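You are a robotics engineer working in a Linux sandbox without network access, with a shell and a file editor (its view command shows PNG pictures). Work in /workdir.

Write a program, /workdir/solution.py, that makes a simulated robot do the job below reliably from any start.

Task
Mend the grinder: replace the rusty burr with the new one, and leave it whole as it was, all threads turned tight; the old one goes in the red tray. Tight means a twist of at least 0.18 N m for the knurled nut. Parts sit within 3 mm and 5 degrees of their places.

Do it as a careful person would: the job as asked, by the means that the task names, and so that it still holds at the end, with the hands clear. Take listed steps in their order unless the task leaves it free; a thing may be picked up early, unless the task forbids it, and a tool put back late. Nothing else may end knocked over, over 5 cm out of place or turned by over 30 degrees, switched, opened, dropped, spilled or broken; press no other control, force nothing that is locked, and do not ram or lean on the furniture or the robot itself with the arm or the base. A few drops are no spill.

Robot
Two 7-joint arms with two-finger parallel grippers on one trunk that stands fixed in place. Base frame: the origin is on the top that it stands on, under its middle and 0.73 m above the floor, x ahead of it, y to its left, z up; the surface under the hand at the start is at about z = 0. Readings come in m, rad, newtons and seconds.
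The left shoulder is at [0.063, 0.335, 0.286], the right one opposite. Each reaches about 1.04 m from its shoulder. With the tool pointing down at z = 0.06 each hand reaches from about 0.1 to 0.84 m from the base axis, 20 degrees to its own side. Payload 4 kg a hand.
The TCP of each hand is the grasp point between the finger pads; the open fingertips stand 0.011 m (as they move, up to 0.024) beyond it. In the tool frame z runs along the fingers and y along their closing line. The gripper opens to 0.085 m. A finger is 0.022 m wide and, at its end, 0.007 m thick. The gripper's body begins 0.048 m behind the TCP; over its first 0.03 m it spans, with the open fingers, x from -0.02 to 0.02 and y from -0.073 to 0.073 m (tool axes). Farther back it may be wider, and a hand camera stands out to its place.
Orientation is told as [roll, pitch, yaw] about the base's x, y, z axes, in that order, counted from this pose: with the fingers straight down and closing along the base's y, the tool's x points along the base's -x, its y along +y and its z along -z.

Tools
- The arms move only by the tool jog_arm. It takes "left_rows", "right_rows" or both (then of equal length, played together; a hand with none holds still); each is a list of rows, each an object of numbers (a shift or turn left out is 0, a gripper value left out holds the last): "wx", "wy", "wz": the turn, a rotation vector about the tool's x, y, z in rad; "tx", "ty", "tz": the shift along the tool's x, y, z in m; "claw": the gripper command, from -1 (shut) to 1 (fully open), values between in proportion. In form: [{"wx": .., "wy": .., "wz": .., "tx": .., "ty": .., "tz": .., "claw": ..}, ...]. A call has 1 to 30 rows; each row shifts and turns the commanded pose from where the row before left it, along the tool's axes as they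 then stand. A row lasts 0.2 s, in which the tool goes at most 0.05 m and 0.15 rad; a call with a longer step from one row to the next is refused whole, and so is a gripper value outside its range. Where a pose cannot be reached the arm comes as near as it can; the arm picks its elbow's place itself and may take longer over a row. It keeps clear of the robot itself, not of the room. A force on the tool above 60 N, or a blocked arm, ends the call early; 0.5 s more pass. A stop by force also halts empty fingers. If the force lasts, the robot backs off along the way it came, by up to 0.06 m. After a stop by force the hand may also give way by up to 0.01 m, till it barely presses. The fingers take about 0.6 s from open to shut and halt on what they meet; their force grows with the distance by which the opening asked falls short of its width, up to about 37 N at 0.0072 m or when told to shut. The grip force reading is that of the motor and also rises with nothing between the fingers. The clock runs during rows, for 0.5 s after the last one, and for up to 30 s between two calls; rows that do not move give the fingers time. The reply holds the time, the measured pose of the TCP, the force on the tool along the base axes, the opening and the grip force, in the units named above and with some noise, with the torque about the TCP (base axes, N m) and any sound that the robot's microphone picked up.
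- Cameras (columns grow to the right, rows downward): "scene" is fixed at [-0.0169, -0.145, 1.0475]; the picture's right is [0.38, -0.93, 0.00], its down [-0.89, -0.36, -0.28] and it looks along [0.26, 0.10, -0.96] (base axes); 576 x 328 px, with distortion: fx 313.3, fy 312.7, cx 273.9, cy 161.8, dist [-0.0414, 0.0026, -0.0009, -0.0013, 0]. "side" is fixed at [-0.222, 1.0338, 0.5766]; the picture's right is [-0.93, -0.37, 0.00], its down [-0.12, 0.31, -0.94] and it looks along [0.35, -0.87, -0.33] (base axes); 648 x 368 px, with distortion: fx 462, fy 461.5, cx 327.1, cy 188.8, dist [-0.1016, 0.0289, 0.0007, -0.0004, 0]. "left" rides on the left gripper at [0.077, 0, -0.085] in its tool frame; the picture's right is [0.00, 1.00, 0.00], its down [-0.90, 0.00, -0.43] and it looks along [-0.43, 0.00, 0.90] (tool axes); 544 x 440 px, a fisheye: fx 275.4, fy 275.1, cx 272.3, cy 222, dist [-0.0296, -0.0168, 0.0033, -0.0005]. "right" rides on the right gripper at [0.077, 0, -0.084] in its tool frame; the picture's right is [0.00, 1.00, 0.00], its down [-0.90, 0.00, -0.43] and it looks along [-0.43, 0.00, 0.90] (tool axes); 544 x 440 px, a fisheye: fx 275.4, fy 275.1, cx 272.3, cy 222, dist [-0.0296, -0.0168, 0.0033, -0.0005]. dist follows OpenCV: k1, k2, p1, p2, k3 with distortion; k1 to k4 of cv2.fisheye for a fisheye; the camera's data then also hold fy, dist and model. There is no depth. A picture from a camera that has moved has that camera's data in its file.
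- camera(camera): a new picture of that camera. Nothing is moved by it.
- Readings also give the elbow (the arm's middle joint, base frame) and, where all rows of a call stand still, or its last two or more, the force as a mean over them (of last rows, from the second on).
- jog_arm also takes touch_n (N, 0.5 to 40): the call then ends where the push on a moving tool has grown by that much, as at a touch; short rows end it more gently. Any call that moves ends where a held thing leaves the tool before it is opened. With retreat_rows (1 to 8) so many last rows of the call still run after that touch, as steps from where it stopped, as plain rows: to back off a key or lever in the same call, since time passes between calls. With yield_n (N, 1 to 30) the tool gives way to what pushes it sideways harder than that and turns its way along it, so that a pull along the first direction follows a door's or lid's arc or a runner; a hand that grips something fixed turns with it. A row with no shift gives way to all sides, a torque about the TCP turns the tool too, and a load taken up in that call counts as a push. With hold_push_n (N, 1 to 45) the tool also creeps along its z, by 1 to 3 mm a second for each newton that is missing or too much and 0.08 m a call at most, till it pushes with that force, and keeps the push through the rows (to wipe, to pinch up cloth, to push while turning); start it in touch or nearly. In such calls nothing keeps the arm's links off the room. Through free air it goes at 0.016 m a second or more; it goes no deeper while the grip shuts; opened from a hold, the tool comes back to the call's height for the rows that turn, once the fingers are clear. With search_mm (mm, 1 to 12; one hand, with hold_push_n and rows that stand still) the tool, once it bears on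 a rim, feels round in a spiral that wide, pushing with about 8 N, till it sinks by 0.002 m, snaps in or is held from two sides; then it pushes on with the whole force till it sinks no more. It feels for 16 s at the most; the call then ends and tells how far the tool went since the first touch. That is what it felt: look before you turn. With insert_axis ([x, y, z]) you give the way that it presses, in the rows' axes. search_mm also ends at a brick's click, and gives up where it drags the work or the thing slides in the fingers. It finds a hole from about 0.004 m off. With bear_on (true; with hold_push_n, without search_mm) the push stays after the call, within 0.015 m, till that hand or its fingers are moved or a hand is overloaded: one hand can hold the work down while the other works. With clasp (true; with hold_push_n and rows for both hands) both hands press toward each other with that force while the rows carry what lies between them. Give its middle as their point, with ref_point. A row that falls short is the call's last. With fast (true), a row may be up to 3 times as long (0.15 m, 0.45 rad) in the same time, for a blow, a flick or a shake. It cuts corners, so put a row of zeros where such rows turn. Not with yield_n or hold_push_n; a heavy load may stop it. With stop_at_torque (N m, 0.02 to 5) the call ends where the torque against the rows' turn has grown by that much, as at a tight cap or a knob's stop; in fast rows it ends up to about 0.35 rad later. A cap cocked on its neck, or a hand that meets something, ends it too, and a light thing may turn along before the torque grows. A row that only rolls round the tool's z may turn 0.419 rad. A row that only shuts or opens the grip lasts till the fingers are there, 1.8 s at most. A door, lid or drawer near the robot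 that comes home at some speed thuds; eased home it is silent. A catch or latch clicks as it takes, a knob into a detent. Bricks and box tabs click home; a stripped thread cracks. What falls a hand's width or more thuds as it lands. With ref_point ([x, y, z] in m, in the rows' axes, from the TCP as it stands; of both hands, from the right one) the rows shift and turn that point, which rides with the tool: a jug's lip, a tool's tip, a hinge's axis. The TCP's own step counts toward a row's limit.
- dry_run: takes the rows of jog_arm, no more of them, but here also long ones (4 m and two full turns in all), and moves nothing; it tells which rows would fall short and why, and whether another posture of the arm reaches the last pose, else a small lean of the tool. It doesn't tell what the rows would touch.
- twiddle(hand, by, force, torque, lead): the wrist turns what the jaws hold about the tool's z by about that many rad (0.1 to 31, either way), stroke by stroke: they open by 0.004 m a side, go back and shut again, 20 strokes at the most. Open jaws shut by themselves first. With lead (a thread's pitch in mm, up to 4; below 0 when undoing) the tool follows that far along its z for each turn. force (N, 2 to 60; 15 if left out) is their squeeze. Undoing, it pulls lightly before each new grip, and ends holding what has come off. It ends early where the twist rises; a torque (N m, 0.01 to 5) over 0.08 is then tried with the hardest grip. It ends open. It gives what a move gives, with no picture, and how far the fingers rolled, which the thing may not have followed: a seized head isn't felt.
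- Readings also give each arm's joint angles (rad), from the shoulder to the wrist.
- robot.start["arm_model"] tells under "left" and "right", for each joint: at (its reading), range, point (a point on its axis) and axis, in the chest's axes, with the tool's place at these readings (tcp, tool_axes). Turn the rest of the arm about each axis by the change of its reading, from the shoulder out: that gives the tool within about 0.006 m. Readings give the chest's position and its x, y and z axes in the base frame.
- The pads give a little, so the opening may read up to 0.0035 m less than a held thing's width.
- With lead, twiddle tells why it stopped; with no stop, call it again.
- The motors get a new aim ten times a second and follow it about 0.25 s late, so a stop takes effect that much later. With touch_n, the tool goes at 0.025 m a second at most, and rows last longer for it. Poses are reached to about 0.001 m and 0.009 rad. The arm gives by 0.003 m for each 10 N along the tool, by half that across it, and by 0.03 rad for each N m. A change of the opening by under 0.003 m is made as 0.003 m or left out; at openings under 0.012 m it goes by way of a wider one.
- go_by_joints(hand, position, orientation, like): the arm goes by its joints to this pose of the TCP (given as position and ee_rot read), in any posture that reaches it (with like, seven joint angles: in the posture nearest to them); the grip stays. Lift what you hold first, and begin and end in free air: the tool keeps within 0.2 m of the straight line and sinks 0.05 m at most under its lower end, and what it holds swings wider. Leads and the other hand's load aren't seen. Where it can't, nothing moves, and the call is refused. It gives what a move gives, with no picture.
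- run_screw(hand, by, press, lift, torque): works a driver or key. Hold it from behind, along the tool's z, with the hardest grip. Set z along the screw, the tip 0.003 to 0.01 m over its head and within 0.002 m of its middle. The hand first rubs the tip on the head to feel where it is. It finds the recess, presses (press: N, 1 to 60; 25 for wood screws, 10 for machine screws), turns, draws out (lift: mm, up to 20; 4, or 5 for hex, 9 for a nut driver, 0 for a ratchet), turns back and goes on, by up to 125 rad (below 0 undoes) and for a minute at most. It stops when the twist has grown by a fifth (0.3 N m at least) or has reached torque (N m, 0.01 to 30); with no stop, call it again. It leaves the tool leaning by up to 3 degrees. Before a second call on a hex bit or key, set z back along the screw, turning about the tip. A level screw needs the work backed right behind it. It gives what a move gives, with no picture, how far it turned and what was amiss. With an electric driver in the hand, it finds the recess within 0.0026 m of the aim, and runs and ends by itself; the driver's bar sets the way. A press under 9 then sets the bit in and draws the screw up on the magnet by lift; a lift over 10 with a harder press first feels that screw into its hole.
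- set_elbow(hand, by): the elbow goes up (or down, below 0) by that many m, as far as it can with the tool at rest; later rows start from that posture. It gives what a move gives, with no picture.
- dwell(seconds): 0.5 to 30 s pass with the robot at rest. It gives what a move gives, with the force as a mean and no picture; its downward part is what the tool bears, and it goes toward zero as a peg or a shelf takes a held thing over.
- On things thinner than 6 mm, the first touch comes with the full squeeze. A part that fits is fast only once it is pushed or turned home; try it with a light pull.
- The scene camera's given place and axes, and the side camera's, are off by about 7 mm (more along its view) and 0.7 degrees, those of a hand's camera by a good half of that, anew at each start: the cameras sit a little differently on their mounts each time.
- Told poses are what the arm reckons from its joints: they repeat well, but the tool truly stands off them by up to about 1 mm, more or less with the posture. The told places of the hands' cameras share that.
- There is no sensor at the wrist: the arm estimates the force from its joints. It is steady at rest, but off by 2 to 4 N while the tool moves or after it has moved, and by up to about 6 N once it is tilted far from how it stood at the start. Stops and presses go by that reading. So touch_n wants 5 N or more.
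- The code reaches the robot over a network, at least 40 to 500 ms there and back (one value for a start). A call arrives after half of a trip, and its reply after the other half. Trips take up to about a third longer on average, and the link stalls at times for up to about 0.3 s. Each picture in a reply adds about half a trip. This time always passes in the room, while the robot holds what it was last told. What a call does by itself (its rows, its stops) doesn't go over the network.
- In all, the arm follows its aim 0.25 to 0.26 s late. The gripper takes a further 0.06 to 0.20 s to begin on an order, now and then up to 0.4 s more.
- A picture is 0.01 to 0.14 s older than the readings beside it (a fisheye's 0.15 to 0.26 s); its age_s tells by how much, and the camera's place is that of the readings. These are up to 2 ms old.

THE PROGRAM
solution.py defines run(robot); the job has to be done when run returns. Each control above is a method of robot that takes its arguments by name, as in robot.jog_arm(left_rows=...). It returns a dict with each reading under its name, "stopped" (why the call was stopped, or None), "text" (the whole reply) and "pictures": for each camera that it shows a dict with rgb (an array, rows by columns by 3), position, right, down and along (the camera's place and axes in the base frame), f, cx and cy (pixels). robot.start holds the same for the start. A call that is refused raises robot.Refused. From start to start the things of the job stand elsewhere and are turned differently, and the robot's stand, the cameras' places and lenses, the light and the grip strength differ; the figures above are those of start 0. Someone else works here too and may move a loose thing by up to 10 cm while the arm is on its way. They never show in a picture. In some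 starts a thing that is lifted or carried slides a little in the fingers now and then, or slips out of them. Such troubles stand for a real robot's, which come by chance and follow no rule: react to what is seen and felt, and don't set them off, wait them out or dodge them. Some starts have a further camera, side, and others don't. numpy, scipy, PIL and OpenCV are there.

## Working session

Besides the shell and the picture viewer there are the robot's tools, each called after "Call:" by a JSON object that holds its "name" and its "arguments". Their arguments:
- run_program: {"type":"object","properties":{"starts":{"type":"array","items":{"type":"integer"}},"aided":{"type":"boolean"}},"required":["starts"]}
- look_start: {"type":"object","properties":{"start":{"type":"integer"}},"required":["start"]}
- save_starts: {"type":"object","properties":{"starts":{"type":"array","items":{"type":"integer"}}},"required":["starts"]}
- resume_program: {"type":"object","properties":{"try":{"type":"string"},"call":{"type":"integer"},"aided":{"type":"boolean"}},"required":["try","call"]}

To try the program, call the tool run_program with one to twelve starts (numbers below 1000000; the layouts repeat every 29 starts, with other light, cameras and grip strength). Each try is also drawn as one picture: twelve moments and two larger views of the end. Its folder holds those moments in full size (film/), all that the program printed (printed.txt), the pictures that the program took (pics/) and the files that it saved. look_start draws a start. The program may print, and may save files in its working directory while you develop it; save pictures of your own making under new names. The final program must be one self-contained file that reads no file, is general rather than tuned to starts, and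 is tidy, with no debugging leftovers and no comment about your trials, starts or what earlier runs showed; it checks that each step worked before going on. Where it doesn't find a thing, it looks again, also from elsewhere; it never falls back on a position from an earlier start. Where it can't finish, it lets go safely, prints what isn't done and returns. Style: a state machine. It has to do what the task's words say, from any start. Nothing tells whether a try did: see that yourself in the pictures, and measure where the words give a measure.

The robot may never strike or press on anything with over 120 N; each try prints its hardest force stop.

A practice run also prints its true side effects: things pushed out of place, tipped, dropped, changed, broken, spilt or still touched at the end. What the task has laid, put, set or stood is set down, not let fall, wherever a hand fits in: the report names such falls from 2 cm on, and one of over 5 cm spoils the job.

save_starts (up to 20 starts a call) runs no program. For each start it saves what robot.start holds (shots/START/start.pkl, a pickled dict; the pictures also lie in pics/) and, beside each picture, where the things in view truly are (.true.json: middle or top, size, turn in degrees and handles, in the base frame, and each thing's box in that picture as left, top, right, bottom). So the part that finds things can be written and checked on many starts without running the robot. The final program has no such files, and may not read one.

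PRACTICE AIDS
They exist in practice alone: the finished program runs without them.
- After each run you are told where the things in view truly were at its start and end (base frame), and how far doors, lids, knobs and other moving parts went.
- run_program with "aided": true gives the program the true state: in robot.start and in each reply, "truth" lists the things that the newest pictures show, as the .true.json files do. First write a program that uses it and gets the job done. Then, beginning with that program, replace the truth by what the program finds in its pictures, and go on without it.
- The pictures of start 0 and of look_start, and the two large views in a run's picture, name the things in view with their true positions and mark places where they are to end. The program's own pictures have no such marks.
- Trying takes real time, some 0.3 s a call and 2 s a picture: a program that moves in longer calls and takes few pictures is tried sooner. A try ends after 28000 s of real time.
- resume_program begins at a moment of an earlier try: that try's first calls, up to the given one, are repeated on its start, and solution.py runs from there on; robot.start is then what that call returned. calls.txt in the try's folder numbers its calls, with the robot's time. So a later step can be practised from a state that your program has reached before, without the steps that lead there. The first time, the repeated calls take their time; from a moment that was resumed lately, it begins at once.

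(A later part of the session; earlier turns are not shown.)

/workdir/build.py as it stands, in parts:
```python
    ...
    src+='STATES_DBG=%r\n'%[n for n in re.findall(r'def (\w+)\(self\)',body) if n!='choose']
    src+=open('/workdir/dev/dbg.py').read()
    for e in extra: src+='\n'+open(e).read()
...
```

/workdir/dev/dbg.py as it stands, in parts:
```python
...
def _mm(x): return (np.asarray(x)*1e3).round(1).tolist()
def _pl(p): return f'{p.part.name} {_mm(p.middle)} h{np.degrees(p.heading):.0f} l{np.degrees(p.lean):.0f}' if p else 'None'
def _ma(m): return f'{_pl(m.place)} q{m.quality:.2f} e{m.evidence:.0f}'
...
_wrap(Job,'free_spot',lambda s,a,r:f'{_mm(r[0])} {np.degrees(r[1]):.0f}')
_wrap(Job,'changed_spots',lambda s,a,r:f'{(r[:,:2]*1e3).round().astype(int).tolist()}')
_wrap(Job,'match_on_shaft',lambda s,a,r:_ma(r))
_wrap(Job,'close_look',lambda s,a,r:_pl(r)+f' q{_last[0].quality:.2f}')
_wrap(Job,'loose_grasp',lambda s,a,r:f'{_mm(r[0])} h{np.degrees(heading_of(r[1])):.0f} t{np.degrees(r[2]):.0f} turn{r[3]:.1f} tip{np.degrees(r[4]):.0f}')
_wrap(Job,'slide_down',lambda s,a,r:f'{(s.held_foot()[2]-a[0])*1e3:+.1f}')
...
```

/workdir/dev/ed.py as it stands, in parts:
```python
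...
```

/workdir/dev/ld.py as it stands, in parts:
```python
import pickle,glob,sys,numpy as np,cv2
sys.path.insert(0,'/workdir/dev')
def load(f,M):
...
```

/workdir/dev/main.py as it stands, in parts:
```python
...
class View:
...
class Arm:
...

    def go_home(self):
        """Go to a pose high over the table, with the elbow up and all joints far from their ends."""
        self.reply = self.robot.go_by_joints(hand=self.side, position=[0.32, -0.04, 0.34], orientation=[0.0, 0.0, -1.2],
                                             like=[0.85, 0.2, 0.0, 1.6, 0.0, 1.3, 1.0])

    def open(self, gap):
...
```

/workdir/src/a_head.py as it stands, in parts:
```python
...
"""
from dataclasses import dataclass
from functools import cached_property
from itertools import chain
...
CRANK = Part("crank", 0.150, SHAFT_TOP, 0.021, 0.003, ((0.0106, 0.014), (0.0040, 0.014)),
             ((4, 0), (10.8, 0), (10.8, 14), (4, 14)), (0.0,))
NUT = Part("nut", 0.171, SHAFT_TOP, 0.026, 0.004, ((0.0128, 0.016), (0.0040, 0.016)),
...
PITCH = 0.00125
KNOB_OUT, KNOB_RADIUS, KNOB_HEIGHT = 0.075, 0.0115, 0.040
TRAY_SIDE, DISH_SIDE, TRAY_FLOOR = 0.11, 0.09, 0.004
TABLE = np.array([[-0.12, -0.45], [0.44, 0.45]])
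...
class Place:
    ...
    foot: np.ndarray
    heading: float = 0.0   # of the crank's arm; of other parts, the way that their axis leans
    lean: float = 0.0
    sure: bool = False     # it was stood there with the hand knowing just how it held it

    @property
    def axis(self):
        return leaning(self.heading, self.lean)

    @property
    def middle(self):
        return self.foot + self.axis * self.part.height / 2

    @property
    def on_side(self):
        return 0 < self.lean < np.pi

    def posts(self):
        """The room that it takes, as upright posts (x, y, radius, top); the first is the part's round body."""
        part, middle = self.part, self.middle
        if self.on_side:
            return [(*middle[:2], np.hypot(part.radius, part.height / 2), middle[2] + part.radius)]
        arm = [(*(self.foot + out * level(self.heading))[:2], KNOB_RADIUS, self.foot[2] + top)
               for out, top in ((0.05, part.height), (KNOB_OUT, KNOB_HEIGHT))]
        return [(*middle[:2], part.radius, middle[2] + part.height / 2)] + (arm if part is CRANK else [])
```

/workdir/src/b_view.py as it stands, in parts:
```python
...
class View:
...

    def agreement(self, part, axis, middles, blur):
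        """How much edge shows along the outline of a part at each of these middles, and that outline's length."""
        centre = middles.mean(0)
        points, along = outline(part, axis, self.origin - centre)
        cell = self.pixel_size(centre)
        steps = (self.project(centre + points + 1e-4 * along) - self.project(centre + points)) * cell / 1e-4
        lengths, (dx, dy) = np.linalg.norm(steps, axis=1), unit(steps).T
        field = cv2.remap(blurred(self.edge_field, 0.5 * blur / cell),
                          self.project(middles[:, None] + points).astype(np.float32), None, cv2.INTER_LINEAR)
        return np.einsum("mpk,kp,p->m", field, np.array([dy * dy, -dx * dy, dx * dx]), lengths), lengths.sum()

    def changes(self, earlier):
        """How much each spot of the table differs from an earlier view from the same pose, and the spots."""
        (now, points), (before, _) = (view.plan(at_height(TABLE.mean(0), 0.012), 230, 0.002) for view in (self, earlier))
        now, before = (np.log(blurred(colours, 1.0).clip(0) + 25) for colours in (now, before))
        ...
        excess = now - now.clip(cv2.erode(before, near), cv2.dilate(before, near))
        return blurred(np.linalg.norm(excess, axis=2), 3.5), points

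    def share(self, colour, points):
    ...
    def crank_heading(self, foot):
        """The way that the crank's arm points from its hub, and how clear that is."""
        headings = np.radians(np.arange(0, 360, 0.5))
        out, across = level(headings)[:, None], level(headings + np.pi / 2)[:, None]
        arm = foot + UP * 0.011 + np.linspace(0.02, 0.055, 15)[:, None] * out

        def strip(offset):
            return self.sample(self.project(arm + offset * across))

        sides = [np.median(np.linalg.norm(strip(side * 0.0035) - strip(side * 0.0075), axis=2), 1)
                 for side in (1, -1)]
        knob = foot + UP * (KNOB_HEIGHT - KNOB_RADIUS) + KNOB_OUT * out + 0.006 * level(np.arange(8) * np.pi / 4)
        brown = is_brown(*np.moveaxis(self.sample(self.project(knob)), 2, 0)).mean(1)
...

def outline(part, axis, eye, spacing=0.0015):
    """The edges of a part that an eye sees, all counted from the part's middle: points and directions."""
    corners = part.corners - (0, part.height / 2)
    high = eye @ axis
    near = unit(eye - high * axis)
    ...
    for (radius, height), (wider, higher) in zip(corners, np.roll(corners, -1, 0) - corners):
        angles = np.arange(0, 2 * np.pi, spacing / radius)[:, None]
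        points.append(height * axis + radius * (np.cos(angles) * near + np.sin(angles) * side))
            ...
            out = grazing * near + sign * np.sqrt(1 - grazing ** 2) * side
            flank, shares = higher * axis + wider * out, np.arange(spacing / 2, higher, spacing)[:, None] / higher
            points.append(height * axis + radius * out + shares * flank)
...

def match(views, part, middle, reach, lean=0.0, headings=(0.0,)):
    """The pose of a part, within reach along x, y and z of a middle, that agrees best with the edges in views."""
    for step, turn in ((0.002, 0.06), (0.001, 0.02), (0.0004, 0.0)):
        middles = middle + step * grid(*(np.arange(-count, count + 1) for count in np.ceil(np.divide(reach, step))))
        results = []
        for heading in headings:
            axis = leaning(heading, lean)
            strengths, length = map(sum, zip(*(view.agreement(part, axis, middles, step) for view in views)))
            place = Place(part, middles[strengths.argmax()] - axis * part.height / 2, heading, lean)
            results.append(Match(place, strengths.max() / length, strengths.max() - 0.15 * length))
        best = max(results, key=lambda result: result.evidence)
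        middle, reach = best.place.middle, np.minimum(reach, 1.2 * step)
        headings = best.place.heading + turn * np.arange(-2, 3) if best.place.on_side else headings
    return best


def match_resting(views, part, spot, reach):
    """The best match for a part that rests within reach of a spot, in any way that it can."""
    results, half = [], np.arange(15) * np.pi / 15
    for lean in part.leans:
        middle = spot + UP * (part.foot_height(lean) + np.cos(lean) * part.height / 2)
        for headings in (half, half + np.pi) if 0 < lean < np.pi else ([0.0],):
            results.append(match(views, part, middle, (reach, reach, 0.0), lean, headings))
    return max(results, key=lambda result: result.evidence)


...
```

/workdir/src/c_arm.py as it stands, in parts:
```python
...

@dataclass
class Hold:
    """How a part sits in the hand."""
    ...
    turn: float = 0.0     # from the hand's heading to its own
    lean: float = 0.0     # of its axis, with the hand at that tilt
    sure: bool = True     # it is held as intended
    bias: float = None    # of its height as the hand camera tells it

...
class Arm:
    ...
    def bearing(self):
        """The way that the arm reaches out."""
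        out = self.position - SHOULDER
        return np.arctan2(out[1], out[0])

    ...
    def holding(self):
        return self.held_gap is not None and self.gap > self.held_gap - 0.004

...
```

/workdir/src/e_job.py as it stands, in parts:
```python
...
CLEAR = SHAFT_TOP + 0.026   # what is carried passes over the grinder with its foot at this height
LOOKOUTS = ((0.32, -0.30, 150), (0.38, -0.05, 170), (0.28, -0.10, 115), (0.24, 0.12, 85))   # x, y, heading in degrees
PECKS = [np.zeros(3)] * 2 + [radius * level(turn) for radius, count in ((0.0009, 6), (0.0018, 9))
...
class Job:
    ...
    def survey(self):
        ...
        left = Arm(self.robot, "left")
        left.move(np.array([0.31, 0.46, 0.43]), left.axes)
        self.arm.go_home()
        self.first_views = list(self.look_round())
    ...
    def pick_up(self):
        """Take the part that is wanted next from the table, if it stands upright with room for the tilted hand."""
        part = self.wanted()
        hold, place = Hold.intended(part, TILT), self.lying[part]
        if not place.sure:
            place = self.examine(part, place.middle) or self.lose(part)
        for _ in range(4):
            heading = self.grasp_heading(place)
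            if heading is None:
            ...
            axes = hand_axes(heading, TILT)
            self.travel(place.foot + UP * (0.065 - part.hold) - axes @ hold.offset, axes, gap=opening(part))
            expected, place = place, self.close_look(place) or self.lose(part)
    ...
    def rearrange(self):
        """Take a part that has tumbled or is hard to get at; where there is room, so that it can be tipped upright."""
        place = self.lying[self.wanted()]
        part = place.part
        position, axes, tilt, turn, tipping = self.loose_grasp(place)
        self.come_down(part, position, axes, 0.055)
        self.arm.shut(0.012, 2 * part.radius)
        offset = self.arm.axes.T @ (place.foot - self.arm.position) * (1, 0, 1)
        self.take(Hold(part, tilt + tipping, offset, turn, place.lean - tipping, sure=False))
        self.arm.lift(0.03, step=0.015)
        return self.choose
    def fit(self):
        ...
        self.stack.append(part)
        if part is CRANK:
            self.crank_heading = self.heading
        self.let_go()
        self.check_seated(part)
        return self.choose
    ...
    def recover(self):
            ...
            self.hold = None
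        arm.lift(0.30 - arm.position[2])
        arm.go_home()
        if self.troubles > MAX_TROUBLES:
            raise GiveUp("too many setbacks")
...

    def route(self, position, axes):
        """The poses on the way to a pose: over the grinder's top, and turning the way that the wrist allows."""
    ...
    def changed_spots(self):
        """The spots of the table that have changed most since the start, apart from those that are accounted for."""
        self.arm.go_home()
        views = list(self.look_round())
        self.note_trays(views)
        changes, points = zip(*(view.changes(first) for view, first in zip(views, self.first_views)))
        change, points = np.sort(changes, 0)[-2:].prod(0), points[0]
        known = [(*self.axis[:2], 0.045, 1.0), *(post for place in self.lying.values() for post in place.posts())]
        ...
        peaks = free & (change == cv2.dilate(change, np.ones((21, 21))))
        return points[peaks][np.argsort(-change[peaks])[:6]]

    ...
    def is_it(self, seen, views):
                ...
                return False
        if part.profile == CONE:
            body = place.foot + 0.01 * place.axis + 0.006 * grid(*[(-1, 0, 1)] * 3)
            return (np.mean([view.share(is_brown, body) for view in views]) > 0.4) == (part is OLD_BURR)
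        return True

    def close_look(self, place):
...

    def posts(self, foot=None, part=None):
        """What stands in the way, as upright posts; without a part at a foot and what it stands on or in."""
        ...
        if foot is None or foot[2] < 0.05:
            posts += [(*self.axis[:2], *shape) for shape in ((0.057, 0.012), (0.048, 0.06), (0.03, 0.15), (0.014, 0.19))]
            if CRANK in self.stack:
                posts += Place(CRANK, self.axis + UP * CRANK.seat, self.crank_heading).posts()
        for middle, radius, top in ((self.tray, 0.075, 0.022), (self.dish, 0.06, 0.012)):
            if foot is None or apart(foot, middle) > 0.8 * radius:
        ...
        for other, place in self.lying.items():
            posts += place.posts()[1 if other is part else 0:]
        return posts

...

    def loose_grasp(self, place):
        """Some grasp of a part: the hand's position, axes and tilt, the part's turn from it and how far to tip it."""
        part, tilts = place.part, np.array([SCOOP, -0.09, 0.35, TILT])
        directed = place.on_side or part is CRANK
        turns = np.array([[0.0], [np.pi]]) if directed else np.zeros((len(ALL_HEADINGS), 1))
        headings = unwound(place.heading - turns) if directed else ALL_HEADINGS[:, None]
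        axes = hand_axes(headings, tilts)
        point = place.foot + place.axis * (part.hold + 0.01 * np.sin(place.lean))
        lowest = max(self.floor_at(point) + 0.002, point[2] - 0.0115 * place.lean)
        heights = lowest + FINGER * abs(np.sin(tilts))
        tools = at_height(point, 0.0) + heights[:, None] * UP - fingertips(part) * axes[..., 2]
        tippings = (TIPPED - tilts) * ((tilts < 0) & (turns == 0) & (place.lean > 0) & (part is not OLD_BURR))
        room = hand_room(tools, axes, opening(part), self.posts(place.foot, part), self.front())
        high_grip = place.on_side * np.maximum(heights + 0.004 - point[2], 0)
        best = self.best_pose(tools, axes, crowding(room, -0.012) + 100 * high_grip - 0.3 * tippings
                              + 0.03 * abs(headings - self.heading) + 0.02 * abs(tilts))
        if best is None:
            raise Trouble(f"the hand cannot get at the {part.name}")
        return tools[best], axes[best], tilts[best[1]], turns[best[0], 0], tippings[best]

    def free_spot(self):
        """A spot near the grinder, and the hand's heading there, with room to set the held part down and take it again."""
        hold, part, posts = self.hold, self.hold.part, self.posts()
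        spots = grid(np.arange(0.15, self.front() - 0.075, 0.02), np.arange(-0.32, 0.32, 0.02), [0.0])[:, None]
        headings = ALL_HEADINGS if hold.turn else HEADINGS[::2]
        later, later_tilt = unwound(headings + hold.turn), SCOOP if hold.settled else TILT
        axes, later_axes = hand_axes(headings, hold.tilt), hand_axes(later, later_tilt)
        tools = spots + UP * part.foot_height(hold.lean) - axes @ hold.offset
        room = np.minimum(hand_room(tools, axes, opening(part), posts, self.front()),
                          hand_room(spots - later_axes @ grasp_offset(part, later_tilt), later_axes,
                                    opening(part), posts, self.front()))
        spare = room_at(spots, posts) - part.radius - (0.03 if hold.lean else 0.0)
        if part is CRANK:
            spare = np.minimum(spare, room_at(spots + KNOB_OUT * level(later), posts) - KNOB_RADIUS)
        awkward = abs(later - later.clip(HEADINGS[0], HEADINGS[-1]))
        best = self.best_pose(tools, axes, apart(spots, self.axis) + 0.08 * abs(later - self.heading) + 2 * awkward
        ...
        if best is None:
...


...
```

View /tmp/m.png

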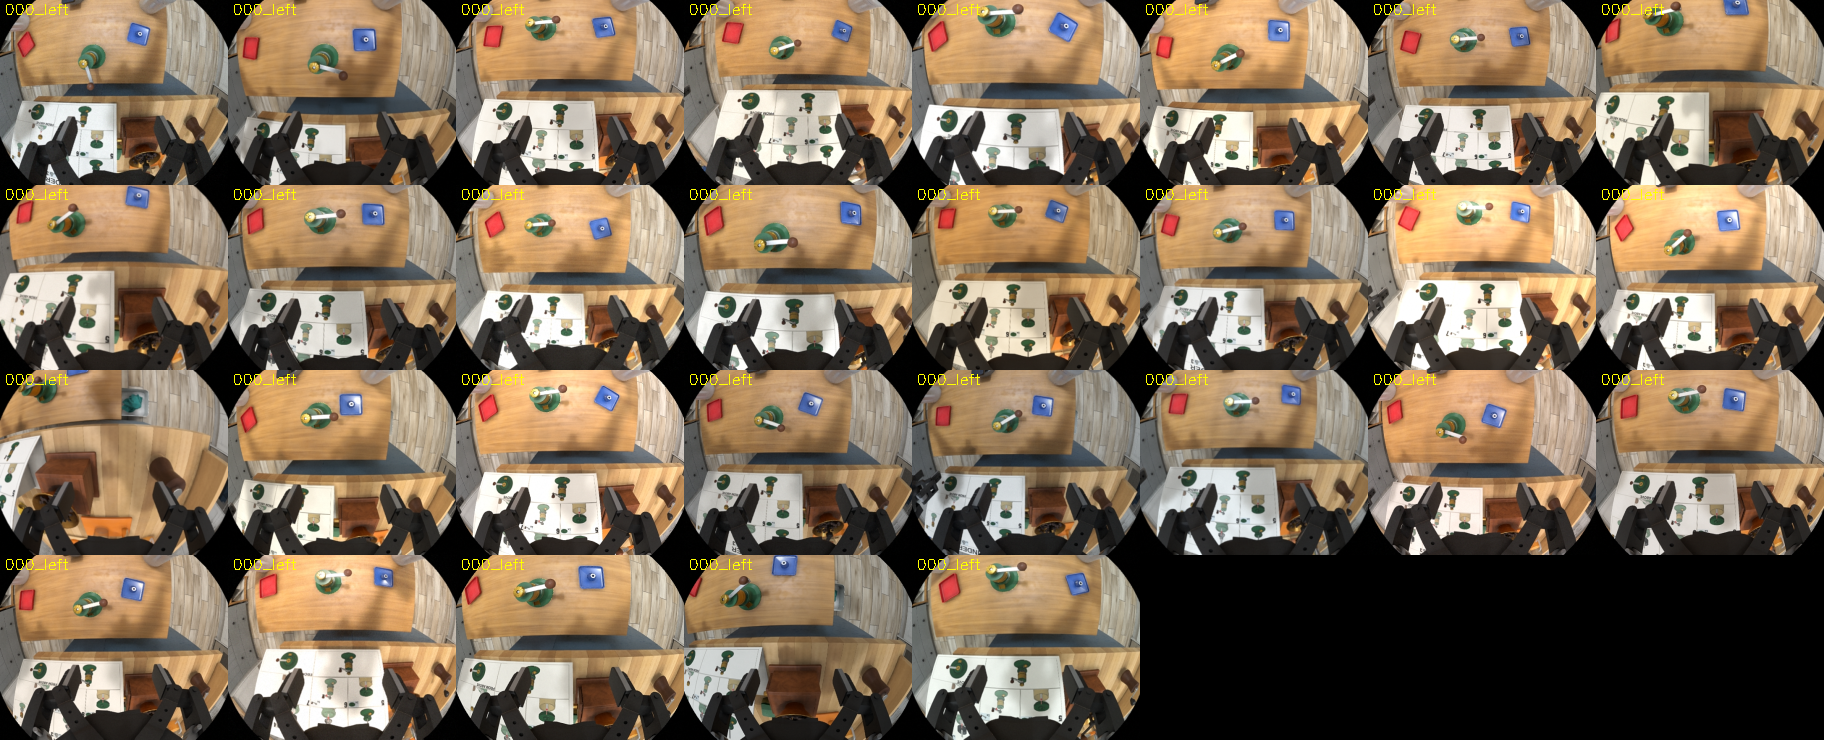

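```bash
cd /workdir && cp -r src /tmp/src_run015 && python - <<'E'
import sys; sys.path.insert(0,'dev')
from ed import edit
edit('src/a_head.py',
"from dataclasses import dataclass\n","from dataclasses import dataclass, replace\n",
"""((4, 0), (10.8, 0), (10.8, 14), (4, 14)), (0.0,))""","""((4, 0), (10.8, 0), (10.8, 14), (4, 14)), (0.0, 1.35))""",
"""KNOB_OUT, KNOB_RADIUS, KNOB_HEIGHT = 0.075, 0.0115, 0.040
""","""KNOB_OUT, KNOB_UP, KNOB_RADIUS = 0.075, 0.029, 0.011
BAR_WIDTH, BAR_THICKNESS = 0.012, 0.004
CRANK_SPIN = 1.51          # of a crank that lies on its side
""",
"""    heading: float = 0.0   # of the crank's arm; of other parts, the way that their axis leans
    lean: float = 0.0
    sure: bool = False     # it was stood there with the hand knowing just how it held it

    @property
    def axis(self):
        return leaning(self.heading, self.lean)

    @property
    def middle(self):
        return self.foot + self.axis * self.part.height / 2

    @property
    def on_side(self):
        return 0 < self.lean < np.pi

    def posts(self):
        \"\"\"The room that it takes, as upright posts (x, y, radius, top); the first is the part's round body.\"\"\"
        part, middle = self.part, self.middle
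        if self.on_side:
            return [(*middle[:2], np.hypot(part.radius, part.height / 2), middle[2] + part.radius)]
        arm = [(*(self.foot + out * level(self.heading))[:2], KNOB_RADIUS, self.foot[2] + top)
               for out, top in ((0.05, part.height), (KNOB_OUT, KNOB_HEIGHT))]
        return [(*middle[:2], part.radius, middle[2] + part.height / 2)] + (arm if part is CRANK else [])
""","""    heading: float = 0.0   # the way that its axis leans, or that the bar of an upright crank points
    lean: float = 0.0
    spin: float = 0.0      # of the crank's bar about the axis, from the heading
    sure: bool = False     # it was stood there with the hand knowing just how it held it

    @property
    def axis(self):
        return leaning(self.heading, self.lean)

    @property
    def bar(self):
        return Rotation.from_euler("ZYZ", (self.heading, self.lean, self.spin)).as_matrix()[:, 0]

    @property
    def body(self):
        return self.foot + self.axis * self.part.height / 2

    @property
    def knob(self):
        return self.foot + KNOB_OUT * self.bar + KNOB_UP * self.axis

    @property
    def middle(self):
        return self.body + (self.part is CRANK) * self.bar * KNOB_OUT / 2

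    @property
    def on_side(self):
        return 0 < self.lean < np.pi

    @property
    def directed(self):
        \"\"\"Whether its heading shows.\"\"\"
        return self.on_side or self.part is CRANK

    def moved(self, middle, heading):
        turned = replace(self, heading=heading)
        return replace(turned, foot=self.foot + middle - turned.middle)

    def posts(self):
        \"\"\"The room that it takes, as upright posts (x, y, radius, top); the first is the part's round body.\"\"\"
        part, body = self.part, self.body
        radius, rise = (np.hypot(part.radius, part.height / 2), part.radius) if self.on_side else (part.radius, part.height / 2)
        balls = (self.foot + 0.05 * self.bar, self.knob) if part is CRANK else ()
        return [(*body[:2], radius, body[2] + rise)] + [(*ball[:2], KNOB_RADIUS, ball[2] + KNOB_RADIUS) for ball in balls]
""")
edit('src/b_view.py',
"""    def agreement(self, part, axis, middles, blur):
        \"\"\"How much edge shows along the outline of a part at each of these middles, and that outline's length.\"\"\"
        centre = middles.mean(0)
        points, along = outline(part, axis, self.origin - centre)
        cell = self.pixel_size(centre)
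        steps = (self.project(centre + points + 1e-4 * along) - self.project(centre + points)) * cell / 1e-4
        lengths, (dx, dy) = np.linalg.norm(steps, axis=1), unit(steps).T
        field = cv2.remap(blurred(self.edge_field, 0.5 * blur / cell),
                          self.project(middles[:, None] + points).astype(np.float32), None, cv2.INTER_LINEAR)
        return np.einsum("mpk,kp,p->m", field, np.array([dy * dy, -dx * dy, dx * dx]), lengths), lengths.sum()
""","""    def agreement(self, place, shifts, blur):
        \"\"\"How much edge shows along the outline of a part at each of these shifts, and that outline's length.\"\"\"
        points, along = outline(place, self.origin)
        cell = self.pixel_size(place.middle)
        steps = (self.project(points + 1e-4 * along) - self.project(points)) * cell / 1e-4
        lengths, (dx, dy) = np.linalg.norm(steps, axis=1), unit(steps).T
        field = cv2.remap(blurred(self.edge_field, 0.5 * blur / cell),
                          self.project(shifts[:, None] + points).astype(np.float32), None, cv2.INTER_LINEAR)
        weights = np.stack([dy * dy, -dx * dy, dx * dx], 1) * lengths[:, None]
        return field.reshape(len(shifts), -1) @ weights.ravel(), lengths.sum()
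""",
"""    def changes(self, earlier):
        \"\"\"How much each spot of the table differs from an earlier view from the same pose, and the spots.\"\"\"
""","""    def changes(self, earlier, posts):
        \"\"\"How much each spot of the table that these posts do not hide differs from an earlier view, and the spots.\"\"\"
""",
"""        return blurred(np.linalg.norm(excess, axis=2), 3.5), points
""","""        for share in np.arange(0.1, 0.6, 0.03):
            excess[room_at(points + share * (self.origin - points), posts) < 0.005] = 0
        return blurred(np.linalg.norm(excess, axis=2), 3.5), points
""",
"""        arm = foot + UP * 0.011 + np.linspace(0.02, 0.055, 15)[:, None] * out

        def strip(offset):
            return self.sample(self.project(arm + offset * across))
""","""        bar = foot + UP * BAR_THICKNESS + np.linspace(0.02, 0.055, 15)[:, None] * out

        def strip(offset):
            return self.sample(self.project(bar + offset * across))
""",
"The way that the crank's arm points from its hub","The way that the bar of an upright crank points from its hub",
"UP * (KNOB_HEIGHT - KNOB_RADIUS)","UP * KNOB_UP",
"""def outline(part, axis, eye, spacing=0.0015):
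    \"\"\"The edges of a part that an eye sees, all counted from the part's middle: points and directions.\"\"\"
    corners = part.corners - (0, part.height / 2)
""","""def outline(place, eye):
    \"\"\"The edges of a part that an eye sees: points and their directions.\"\"\"
    points, along = round_outline(place.part, place.axis, eye - place.body)
    edges = [(place.body + points, along)]
    if place.part is CRANK:
        across, sight = np.cross(place.axis, place.bar), unit(eye - place.knob)
        line = place.foot + np.arange(0.014, 0.064, SPACING)[:, None] * place.bar
        corners = [(side * across, top * place.axis) for side in (1, -1) for top in (1, -1)]
        edges += [(line + (side * BAR_WIDTH + (top + place.axis) * BAR_THICKNESS) / 2, np.tile(place.bar, (len(line), 1)))
                  for side, top in corners if max(side @ sight, top @ sight) > 0]
        first = unit(np.cross(sight, place.bar))
        out = level(np.arange(0, 2 * np.pi, SPACING / KNOB_RADIUS)) @ [first, np.cross(sight, first), sight]
        out = out[out @ place.axis > -0.6]
        edges.append((place.knob + KNOB_RADIUS * out, np.cross(sight, out)))
    return map(np.concatenate, zip(*edges))


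def round_outline(part, axis, eye):
    \"\"\"The same for the round body alone, with all counted from its middle.\"\"\"
    corners = part.corners - (0, part.height / 2)
""",
"np.arange(0, 2 * np.pi, spacing / radius)","np.arange(0, 2 * np.pi, SPACING / radius)",
"np.arange(spacing / 2, higher, spacing)","np.arange(SPACING / 2, higher, SPACING)",
"""@dataclass
class Sighting:""","""SPACING = 0.0015   # between the points of an outline


@dataclass
class Sighting:""",
"""def match(views, part, middle, reach, lean=0.0, headings=(0.0,)):
    \"\"\"The pose of a part, within reach along x, y and z of a middle, that agrees best with the edges in views.\"\"\"
    for step, turn in ((0.002, 0.06), (0.001, 0.02), (0.0004, 0.0)):
        middles = middle + step * grid(*(np.arange(-count, count + 1) for count in np.ceil(np.divide(reach, step))))
        results = []
        for heading in headings:
            axis = leaning(heading, lean)
            strengths, length = map(sum, zip(*(view.agreement(part, axis, middles, step) for view in views)))
            place = Place(part, middles[strengths.argmax()] - axis * part.height / 2, heading, lean)
            results.append(Match(place, strengths.max() / length, strengths.max() - 0.15 * length))
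        best = max(results, key=lambda result: result.evidence)
        middle, reach = best.place.middle, np.minimum(reach, 1.2 * step)
        headings = best.place.heading + turn * np.arange(-2, 3) if best.place.on_side else headings
    return best


def match_resting(views, part, spot, reach):
    \"\"\"The best match for a part that rests within reach of a spot, in any way that it can.\"\"\"
    results, half = [], np.arange(15) * np.pi / 15
    for lean in part.leans:
        middle = spot + UP * (part.foot_height(lean) + np.cos(lean) * part.height / 2)
        for headings in (half, half + np.pi) if 0 < lean < np.pi else ([0.0],):
            results.append(match(views, part, middle, (reach, reach, 0.0), lean, headings))
    return max(results, key=lambda result: result.evidence)
""","""def match(views, guess, reach, turn=0.0):
    \"\"\"The place that agrees best with the edges in views, within reach along x, y and z and a turn of a guess.\"\"\"
    for step in (0.002, 0.001, 0.0004):
        shifts = step * grid(*(np.arange(-count, count + 1) for count in np.ceil(np.divide(reach, step))))
        swing = step / (0.025 if guess.part is CRANK else 0.01)
        count = np.ceil(turn / swing) * guess.directed
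        results = []
        for heading in guess.heading + swing * np.arange(-count, count + 1):
            place = guess.moved(guess.middle, heading)
            strengths, length = map(sum, zip(*(view.agreement(place, shifts, step) for view in views)))
            place.foot += shifts[strengths.argmax()]
            results.append(Match(place, strengths.max() / length, strengths.max() - 0.15 * length))
        best = max(results, key=lambda result: result.evidence)
        guess, reach, turn = best.place, np.minimum(reach, 1.2 * step), 0.8 * swing
    return best


def match_resting(views, part, spot, reach):
    \"\"\"The best match for a part that rests within reach of a spot, in any way that it can.\"\"\"
    results = []
    for lean in part.leans:
        for spin in (CRANK_SPIN, -CRANK_SPIN) if part is CRANK and lean else (0.0,):
            guess = Place(part, spot + UP * part.foot_height(lean), 0.0, lean, spin)
            for heading in (0.0, np.pi) if guess.directed else (0.0,):
                centred = guess.moved(at_height(spot, guess.middle[2]), heading)
                results.append(match(views, centred, (reach, reach, 0.0), np.pi / 2))
    return max(results, key=lambda result: result.evidence)
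""")
edit('src/c_arm.py',
"""    lean: float = 0.0     # of its axis, with the hand at that tilt
""","""    lean: float = 0.0     # of its axis, with the hand at that tilt
    spin: float = 0.0
""",
"self.gap > self.held_gap - 0.004","self.gap > max(self.held_gap - 0.004, self.held_gap / 2)",
"""        out = self.position - SHOULDER
""","""        out = self.position - SHOULDER * (1, 1 if self.side == "right" else -1, 1)
""")
E
grep -n "KNOB_HEIGHT\|match(\|match_resting(\|\.middle\|Place(" src/e_job.py
```

```text
69:        self.lying[NEW_BURR] = Place(NEW_BURR, at_height(self.dish, TRAY_FLOOR), sure=True)
139:        self.lift_off(Place(part, self.axis + UP * part.seat, self.crank_heading))
155:        self.discarded = apart(self.lying[OLD_BURR].middle, self.tray) < 0.035
163:            place = self.examine(part, place.middle) or self.lose(part)
301:            for spot in chain(self.changed_spots(), [last.middle] if last else []):
405:        self.lying[part] = Place(part, foot, heading + hold.turn, hold.settled, hold.sure)
499:        seen = match(views, part, self.axis + UP * (part.seat + part.height / 2 + 0.006), (0.006, 0.006, 0.008))
564:            seen = match_resting(views, part, floor, 0.08 if part is CRANK else 0.03)
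567:            place, spot = seen.place, seen.place.middle
579:        floor = at_height(place.middle, self.floor_at(place.middle))
581:            if other.profile != part.profile and match_resting(views, other, floor, other.radius).evidence > seen.evidence:
591:        seen = match([view], part, place.middle, (0.024, 0.024, 0.0))
596:        self.lying[part] = Place(part, foot, heading, sure=place.sure)
614:                posts += Place(CRANK, self.axis + UP * CRANK.seat, self.crank_heading).posts()
```

```bash
cd /workdir && python - <<'E'
import sys; sys.path.insert(0,'dev')
from ed import edit
edit('src/e_job.py',
"""        left.move(np.array([0.31, 0.46, 0.43]), left.axes)
""","""        left.move(LEFT_PARK, hand_axes(left.heading + 1.35 - left.bearing, 0.0))
""",
"""LOOKOUTS = (""","""LEFT_PARK = np.array([0.14, 0.67, 0.43])
LOOKOUTS = (""",
"""            self.travel(place.foot + UP * (0.065 - part.hold) - axes @ hold.offset, axes, gap=opening(part))""",
"""            self.travel(place.foot + UP * (0.065 - part.hold) - axes @ hold.offset, axes, gap=FULL_GAP)""",
"""        place = self.lying[self.wanted()]
        part = place.part
        position, axes, tilt, turn, tipping = self.loose_grasp(place)
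        self.come_down(part, position, axes, 0.055)
        self.arm.shut(0.012, 2 * part.radius)
        offset = self.arm.axes.T @ (place.foot - self.arm.position) * (1, 0, 1)
        self.take(Hold(part, tilt + tipping, offset, turn, place.lean - tipping, sure=False))
""","""        part = self.wanted()
        position, axes, hold = self.loose_grasp(self.lying[part])
        self.come_down(part, position, axes, 0.055)
        self.arm.shut(BAR_THICKNESS + 0.001 if part is CRANK else 0.012, 2 * part.radius)
        self.take(hold)
""",
"""        arm.lift(0.30 - arm.position[2])
        arm.go_home()
        if self.troubles""","""        self.go_home()
        if self.troubles""",
"""            for spot in chain(self.changed_spots(), [last.middle] if last else []):
                if""","""            for spot in chain([last.middle] if last else [], self.changed_spots()):
                self.go_home()
                if""",
"""    def route(self, position, axes):""","""    def go_home(self):
        self.arm.lift(0.30 - self.arm.position[2])
        self.arm.go_home()

    def route(self, position, axes):""",
"hold.settled, hold.sure)","hold.settled, hold.spin, hold.sure)",
"""        seen = match(views, part, self.axis + UP * (part.seat + part.height / 2 + 0.006), (0.006, 0.006, 0.008))
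        if part is CRANK:
            seen.place.heading, _ = views[0].crank_heading(seen.place.foot)
        return seen
""","""        guess = Place(part, self.axis + UP * (part.seat + 0.006))
        if part is CRANK:
            guess.heading, _ = views[0].crank_heading(guess.foot)
        return match(views, guess, (0.006, 0.006, 0.008), 0.05)
""",
"""        \"\"\"The spots of the table that have changed most since the start, apart from those that are accounted for.\"\"\"
        self.arm.go_home()
""","""        \"\"\"Yield the spots of the table that have changed most since the start and are not accounted for.\"\"\"
        self.go_home()
""",
"""        changes, points = zip(*(view.changes(first) for view, first in zip(views, self.first_views)))
""","""        grinder = self.grinder_posts(self.crank_home)
        changes, points = zip(*(view.changes(first, grinder) for view, first in zip(views, self.first_views)))
""",
"""        return points[peaks][np.argsort(-change[peaks])[:6]]""","""        yield from points[peaks][np.argsort(-change[peaks])[:6]]""",
"0.08 if part is CRANK else 0.03","0.05 if part is CRANK else 0.03",
"""        if part is CRANK:
            place.heading, clearness = views[0].crank_heading(place.foot)
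            return clearness > 20
        floor""","""
        def brown(middle):
            return np.mean([view.share(is_brown, middle + 0.005 * grid(*[(-1, 0, 1)] * 3)) for view in views]) > 0.4

        if part is CRANK:
            return brown(place.knob)
        floor""",
"""        if part.profile == CONE:
            body = place.foot + 0.01 * place.axis + 0.006 * grid(*[(-1, 0, 1)] * 3)
            return (np.mean([view.share(is_brown, body) for view in views]) > 0.4) == (part is OLD_BURR)
        return True
""","""        return part.profile != CONE or brown(place.foot + 0.01 * place.axis) == (part is OLD_BURR)
""",
"""match([view], part, place.middle, (0.024, 0.024, 0.0))""","""match([view], place, (0.024, 0.024, 0.0), 0.3)""",
"""    def posts(self, foot=None, part=None):""","""    def grinder_posts(self, crank_heading):
        \"\"\"The whole grinder as upright posts; with no heading, without its crank.\"\"\"
        posts = [(*self.axis[:2], *shape) for shape in ((0.057, 0.012), (0.048, 0.06), (0.03, 0.15), (0.014, 0.19))]
        return posts + ([] if crank_heading is None else Place(CRANK, self.axis + UP * CRANK.seat, crank_heading).posts())

    def posts(self, foot=None, part=None):""",
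"""            posts += [(*self.axis[:2], *shape) for shape in ((0.057, 0.012), (0.048, 0.06), (0.03, 0.15), (0.014, 0.19))]
            if CRANK in self.stack:
                posts += Place(CRANK, self.axis + UP * CRANK.seat, self.crank_heading).posts()
""","""            posts += self.grinder_posts(self.crank_heading if CRANK in self.stack else None)
""")
s=open('src/e_job.py').read()
a=s.index("    def loose_grasp"); b=s.index("def run(robot)")
s=s[:a]+'''    def loose_grasp(self, place):
        """Some grasp of a part: the hand's position and axes, and how the part will then sit in it."""
        part, tilts = place.part, np.array([SCOOP, -0.09, 0.35, TILT])
        points, turns = place.grips()
        headings = unwound(place.heading - turns) if place.directed else ALL_HEADINGS[:, None]
        axes = hand_axes(headings, tilts)
        lowest = np.maximum(self.floor_at(place.middle) + 0.002, points[..., 2] - 0.0115 * place.lean)
        rises = lowest + FINGER * abs(np.sin(tilts)) - points[..., 2]
        tools = points + rises[..., None] * UP - fingertips(part) * axes[..., 2]
        tippings = np.minimum(TIPPED - tilts, place.lean) * ((tilts < 0) & (turns == 0) & (part is not OLD_BURR))
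        posts = self.posts(place.foot, part)
        room = hand_room(tools, axes, opening(part), posts, self.front())
        best = self.best_pose(tools, axes, crowding(room, -0.012) + 100 * place.on_side * np.maximum(rises + 0.004, 0)
                              - 0.3 * tippings + 0.03 * abs(headings - self.heading) + 0.02 * abs(tilts))
        if best is None:
            raise Trouble(f"the hand cannot get at the {part.name}")
        tilt, turn, tipping = (np.broadcast_to(values, room.shape)[best] for values in (tilts, turns, tippings))
        offset = axes[best].T @ (place.foot - tools[best])
        return tools[best], axes[best], Hold(part, tilt + tipping, offset, turn, place.lean - tipping, place.spin, sure=False)

    def free_spot(self):
        """A spot near the grinder, and the hand's heading there, with room to set the held part down and take it again."""
        hold, part, posts = self.hold, self.hold.part, self.posts()
        spots = grid(np.arange(0.15, self.front() - 0.075, 0.02), np.arange(-0.32, 0.32, 0.02), [0.0])[:, None]
        headings = ALL_HEADINGS if hold.turn or hold.spin else HEADINGS[::2]
        axes = hand_axes(headings, hold.tilt)
        tools = spots + UP * part.foot_height(hold.lean) - axes @ hold.offset
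        ends = spots + (part is CRANK) * KNOB_OUT * level(headings + hold.turn + hold.spin)
        if hold.settled:
            later, later_tilt, later_spots = unwound(headings + hold.turn), SCOOP, ends
        else:
            later, later_tilt, later_spots = unwound(headings + hold.turn + hold.spin), TILT, spots
        later_axes = hand_axes(later, later_tilt)
        later_tools = later_spots - later_axes @ grasp_offset(part, later_tilt)
        room = np.minimum(*(hand_room(*pose, opening(part), posts, self.front())
                            for pose in ((tools, axes), (later_tools, later_axes))))
        spare = np.minimum(room_at(spots, posts), room_at(ends, posts)) - part.radius - (0.03 if hold.lean else 0.0)
        awkward = abs(later - later.clip(HEADINGS[0], HEADINGS[-1]))
        best = self.best_pose(tools, axes, apart(spots, self.axis) + 0.08 * abs(later - self.heading) + 2 * awkward
                              + crowding(room, 0.0) + crowding(spare - 0.02))
        if best is None:
            raise Trouble(f"there is no free spot for the {part.name}")
        return spots[best[0], 0], headings[best[1]]


'''+s[b:]
open('src/e_job.py','w').write(s)
edit('src/a_head.py',
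"""    def posts(self):
        \"\"\"The room that it takes, as upright posts (x, y, radius, top); the first is the part's round body.\"\"\"
        part, body = self.part, self.body
        radius, rise = (np.hypot(part.radius, part.height / 2), part.radius) if self.on_side else (part.radius, part.height / 2)
        balls = (self.foot + 0.05 * self.bar, self.knob) if part is CRANK else ()
        return [(*body[:2], radius, body[2] + rise)] + [(*ball[:2], KNOB_RADIUS, ball[2] + KNOB_RADIUS) for ball in balls]
""","""    def grips(self):
        \"\"\"Where to grip it, as columns: the points between the pads, and the turns from the hand's heading to its own.\"\"\"
        if self.part is CRANK and self.on_side:
            points = [self.knob, self.foot + 0.04 * self.bar + BAR_THICKNESS / 2 * self.axis] * 2
        else:
            points = [self.foot + self.axis * (self.part.hold + 0.01 * np.sin(self.lean))] * (1 + self.directed)
        return np.array(points)[:, None], np.arange(len(points))[:, None] * 2 * np.pi / len(points)

    def posts(self):
        \"\"\"The room that it takes, as upright posts (x, y, radius, top); the first is the part's round body.\"\"\"
        part, body = self.part, self.body
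        if self.on_side:
            posts = [(*body[:2], np.hypot(part.radius, part.height / 2), body[2] + part.radius)]
        else:
            posts = [(*body[:2], part.radius, body[2] + part.height / 2)]
        balls = (self.foot + 0.05 * self.bar, self.knob) if part is CRANK else ()
        return posts + [(*ball[:2], KNOB_RADIUS, ball[2] + KNOB_RADIUS) for ball in balls]
""")
edit('src/e_job.py',"""            posts += place.posts()[1 if other is part else 0:]
""","""            posts += place.posts() if other is not part else []
""","""        posts = self.posts(place.foot, part)
        room = hand_room(tools, axes, opening(part), posts, self.front())
""","""        knob = place.posts()[2:] if not place.on_side else []
        room = hand_room(tools, axes, opening(part), self.posts(place.foot, part) + knob, self.front())
""")
edit('dev/dbg.py',
"""_wrap(Job,'changed_spots',lambda s,a,r:f'{(r[:,:2]*1e3).round().astype(int).tolist()}')
""","""_cs=Job.changed_spots
def _cs2(self):
    r=np.array(list(_cs(self))); _p(f'   .changed_spots {(r[:,:2]*1e3).round().astype(int).tolist()}'); yield from r
Job.changed_spots=_cs2
""",
"""t{np.degrees(r[2]):.0f} turn{r[3]:.1f} tip{np.degrees(r[4]):.0f}')""","""t{np.degrees(np.arcsin(r[1][2,0])):.0f}->{np.degrees(r[2].tilt):.0f} turn{r[2].turn:.1f} lean{np.degrees(r[2].lean):.0f}')""",
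"l{np.degrees(p.lean):.0f}' if p","l{np.degrees(p.lean):.0f} s{p.spin:.1f}' if p")
E
python build.py dbg; grep -n "resting\|v0[0-9][0-9]\|v1[0-9][0-9]" runs/015_start6/log.txt | awk '{print $2,$3,$4}' | head -0; python - <<'E'
import pickle,glob,numpy as np
for f in sorted(glob.glob('/workdir/runs/015_start6/v*.pkl'))[12:]:
    P,r,t,st=pickle.load(open(f,'rb')); p=r['right_position']
    if np.hypot(p[0]-0.04,p[1]-0.249)<0.09 : print(f[-8:-4],p,np.round(r['right_ee_rot'],2))
E
```

```text
v019 [0.08, 0.2258, 0.0999] [ 0.    0.74 -1.22]
v034 [0.0795, 0.2266, 0.1002] [-0.    0.74 -1.23]
v049 [0.0805, 0.2268, 0.1002] [ 0.    0.73 -1.22]
v062 [0.0774, 0.2258, 0.1002] [ 0.    0.73 -1.22]
v077 [0.0799, 0.2282, 0.0999] [-0.    0.74 -1.23]
v092 [0.0783, 0.2256, 0.0995] [ 0.    0.74 -1.22]
v095 [0.0141, 0.2505, 0.0995] [-0.    0.74 -2.27]
v108 [0.0779, 0.2259, 0.0998] [ 0.    0.73 -1.22]
v123 [0.0787, 0.2256, 0.1004] [-0.    0.74 -1.23]
v138 [0.0802, 0.2262, 0.1002] [ 0.    0.73 -1.23]
v141 [0.0119, 0.2504, 0.1005] [ 0.    0.74 -2.27]
v154 [0.0795, 0.227, 0.1005] [-0.    0.74 -1.22]
v169 [0.0799, 0.2278, 0.1] [ 0.    0.74 -1.22]
v184 [0.0799, 0.2262, 0.1003] [ 0.    0.73 -1.22]
v199 [0.0809, 0.2253, 0.1003] [ 0.    0.74 -1.22]
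v214 [0.0781, 0.2282, 0.0998] [-0.    0.74 -1.23]
v229 [0.0796, 0.2263, 0.1] [ 0.01  0.74 -1.22]
v244 [0.0779, 0.2259, 0.0996] [-0.    0.74 -1.22]
v259 [0.0778, 0.2266, 0.0995] [-0.01  0.74 -1.23]
v274 [0.0784, 0.2269, 0.1004] [-0.    0.74 -1.22]
v289 [0.0802, 0.2261, 0.0997] [ 0.    0.73 -1.23]
v304 [0.0798, 0.2262, 0.1007] [ 0.    0.74 -1.21]
```

```bash
cd /workdir && cat > /tmp/t7.py <<'E'
import sys,time,glob,re,pickle; sys.path.insert(0,'/workdir/dev')
import main as M, numpy as np
from ld import load
def sh(m):
    p=m.place; return f'{(p.middle*1e3).round(1)} h{np.degrees(p.heading):.0f} l{np.degrees(p.lean):.0f} s{p.spin} q{m.quality:.2f} e{m.evidence:.0f}'
d='/workdir/runs/015_start6/'
for fs,spot in ((['v019'],(0.08,0.226)),(['v095'],(0.014,0.25)),(['v019','v095'],(0.08,0.226)),(['v020','v021'],(0.268,0.216)),(['v022','v023'],(0.214,0.164))):
    vs=[load(d+f+'.png',M)[0] for f in fs]; t=time.time()
    m=M.match_resting(vs,M.CRANK,np.array([*spot,0]),0.05)
    print(fs,sh(m),'brown',[round(v.share(M.is_brown,m.place.knob+0.005*M.grid(*[(-1,0,1)]*3)),2) for v in vs],round(time.time()-t,1),'s')
PARTS={p.name:p for p in (M.OLD_BURR,*M.STACK)}
for run in sorted(glob.glob('/workdir/runs/015_start*')):
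    L=open(run+'/log.txt').read().split('\n'); out=[]
    for i,l in enumerate(L):
        if l.startswith('!! SEATED'):
            fs=[m.group(1) for x in L[i-9:i] for m in [re.search(r' (v\d\d\d)',x)] if m][-2:]
            vs=[load(f'{run}/{f}.png',M) for f in fs]; st=vs[0][3]; vs=[v[0] for v in vs]
            part=PARTS[st['stack'][-1]]; k=M.STACK.index(part); r=[]
            for p in M.STACK[k:k+2]:
                g=M.Place(p,st['axis']+M.UP*(p.seat+0.006))
                if p is M.CRANK: g.heading,_=vs[0].crank_heading(g.foot)
                m=M.match(vs,g,(0.006,0.006,0.008),0.05); r.append(f'{p.name[:4]} {m.quality:.2f}({(m.place.foot[2]-p.seat)*1e3:+.0f})')
            out.append('/'.join(r))
        if '.close_look crank' in l:
            f=[m.group(1) for x in L[i-3:i] for m in [re.search(r' (v\d\d\d)',x)] if m][-1]
            v,_,_,st=load(f'{run}/{f}.png',M); foot,h,_=st['lying']['crank']
            m=M.match([v],M.Place(M.CRANK,foot,h),(0.024,0.024,0),0.3); print('   close',sh(m),(m.place.foot*1e3).round(1),l[14:],v.crank_heading(m.place.foot))
    print(run[-7:],' | '.join(out))
E
python /tmp/t7.py
```

```text
['v019'] [ 32.8 236.4   9.8] h59 l77 s-1.51 q0.42 e57 brown [np.float64(1.0)] 8.8 s
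['v095'] [ 32.8 237.4   9.8] h59 l77 s-1.51 q0.38 e50 brown [np.float64(1.0)] 9.0 s
['v019', 'v095'] [ 33.  237.    9.8] h58 l77 s-1.51 q0.36 e89 brown [np.float64(1.0), np.float64(1.0)] 19.6 s
['v020', 'v021'] [255.8 200.6   9.8] h-79 l77 s-1.51 q0.31 e67 brown [np.float64(0.0), np.float64(0.0)] 18.1 s
['v022', 'v023'] [252.4 201.4   9.8] h-79 l77 s-1.51 q0.27 e52 brown [np.float64(0.0), np.float64(0.0)] 18.8 s
   close [156.6 134.4   7. ] h111 l0 s0.0 q0.36 e48 [170.   99.4   0. ]  crank [170.7,99.4,7.0] h111 l0 q0.38 (np.float64(1.9201371928236197), np.float64(165.37481689453125))
_start1 new  0.32(-2)/ring 0.24(-1) | ring 0.38(-2)/hopp 0.23(-6) | hopp 0.36(-1)/lid 0.26(-4) | lid 0.37(-0)/cran 0.10(-2) | cran 0.32(+0)/nut 0.13(+15) | nut 0.38(+1)
   close [187.9 -52.2   7. ] h130 l0 s0.0 q0.45 e69 [212.  -80.9   0. ]  crank [212.0,-80.8,7.0] h130 l0 q0.48 (np.float64(2.261658506734968), np.float64(131.5506591796875))
start11 new  0.30(+9)/ring 0.22(+1) | ring 0.44(-1)/hopp 0.24(-6) | hopp 0.42(-0)/lid 0.27(-4) | lid 0.40(-0)/cran 0.10(-1) | cran 0.34(-0)/nut 0.15(+17) | nut 0.37(+0)
   close [331.1 177.7   7. ] h91 l0 s0.0 q0.42 e62 [331.7 140.2   0. ]  crank [331.5,140.2,7.0] h91 l0 q0.50 (np.float64(1.5965559544966794), np.float64(222.63523864746094))
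start12 new  0.31(+1)/ring 0.24(-1) | ring 0.39(-0)/hopp 0.20(-6) | hopp 0.43(-1)/lid 0.24(-6) | lid 0.41(-0)/cran 0.11(-1) | cran 0.36(-1)/nut 0.15(+6) | nut 0.34(-1)
   close [164.9 -12.1   7. ] h131 l0 s0.0 q0.38 e53 [189.7 -40.2   0. ]  crank [189.9,-39.9,7.0] h131 l0 q0.43 (np.float64(2.2711793108756106), np.float64(125.69217681884766))
start13 new  0.29(+0)/ring 0.23(-6) | ring 0.39(-1)/hopp 0.20(-6) | hopp 0.42(-0)/lid 0.26(-6) | lid 0.43(+0)/cran 0.10(+15) | cran 0.33(+2)/nut 0.14(+13) | nut 0.33(-0)
   close [157.8 113.7   7. ] h111 l0 s0.0 q0.47 e74 [171.2  78.6   0. ]  crank [170.7,78.6,7.0] h111 l0 q0.50 (np.float64(1.952379158106709), np.float64(172.1492156982422))
_start3 new  0.32(+1)/ring 0.22(-1) | ring 0.39(-0)/hopp 0.22(-6) | hopp 0.44(+0)/lid 0.22(-5) | lid 0.42(-0)/cran 0.10(+11) | cran 0.36(-1)/nut 0.14(+14) | nut 0.35(-1)
_start6 
```

```bash
cd /workdir && cat > /tmp/t8.py <<'E'
import sys,time,glob,re,pickle; sys.path.insert(0,'/workdir/dev')
import main as M, numpy as np, cv2
from ld import load
PARTS={p.name:p for p in (M.OLD_BURR,*M.STACK)}
ims=[]
for run in sys.argv[1:]:
    L=open(run+'/log.txt').read().split('\n'); n=0
    for i,l in enumerate(L):
        if l.startswith('== search'): job=pickle.load(open(f'{run}/job{int(l.split()[-1]):04d}.pkl','rb'))
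        if '.changed_spots' in l and n<3:
            n+=1
            fs=[m.group(1) for x in L[i-14:i] for m in [re.search(r' (v\d\d\d)',x)] if m][-4:]
            vs=[load(f'{run}/{f}.png',M)[0] for f in fs]
            first=[M.View(dict(P,rgb=cv2.imdecode(np.frombuffer(b,np.uint8),1)),job['mount']) for P,b in pickle.load(open(run+'/first.pkl','rb'))]
            j=M.Job.__new__(M.Job); j.__dict__.update(job); j.lying={PARTS[v['part']]:M.Place(**dict(v,part=PARTS[v['part']])) for v in job['lying']}
            j.first_views=first; j.go_home=lambda:0; j.look_round=lambda:vs; t=time.time()
            r=np.array(list(j.changed_spots()))
            ch,pts=zip(*(v.changes(f,j.grinder_posts(j.crank_home)) for v,f in zip(vs,first))); c=np.sort(ch,0)[-2:].prod(0)
            print(run[-7:],job['missing'],[(*(p[:2]*1e3).round().astype(int).tolist(),round(float(c.ravel()[M.apart(pts[0],p).argmin()]),3)) for p in r],round(time.time()-t,1))
            ims.append((np.sqrt(c)*400).clip(0,255).astype(np.uint8)[:,80:390])
cv2.imwrite('/tmp/m.png',np.hstack(ims))
E
python /tmp/t8.py runs/015_start1 runs/015_start6 runs/015_start11
```

```text
_start1 new burr [(222, -42, 0.023), (394, 244, 0.021), (380, 176, 0.014), (278, 346, 0.009), (248, 252, 0.008), (270, 192, 0.007)] 7.2
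_start1 new burr [(226, -48, 0.023), (394, 244, 0.021), (380, 176, 0.017), (132, -136, 0.013), (280, 348, 0.009), (270, 182, 0.008)] 6.9
_start1 lid [(136, 4, 0.623), (256, 250, 0.215), (380, 174, 0.033), (128, -134, 0.006), (42, -392, 0.006), (130, 62, 0.005)] 6.8
_start6 crank [(80, 226, 1.227), (-2, 262, 0.171), (226, -412, 0.009), (-66, 428, 0.005), (-42, 392, 0.003), (72, -364, 0.002)] 6.4
_start6 crank [(80, 226, 1.272), (-4, 260, 0.16), (378, 100, 0.004), (-62, 396, 0.002), (282, 280, 0.002), (96, 296, 0.002)] 7.1
_start6 crank [(80, 226, 1.278), (-4, 260, 0.171), (-60, 394, 0.003), (422, 86, 0.002), (210, 280, 0.002), (314, 76, 0.002)] 6.5
start11 hopper [(350, -114, 0.635), (226, 274, 0.166), (388, 176, 0.007), (388, 126, 0.005), (374, 74, 0.005), (294, 202, 0.003)] 6.6
```

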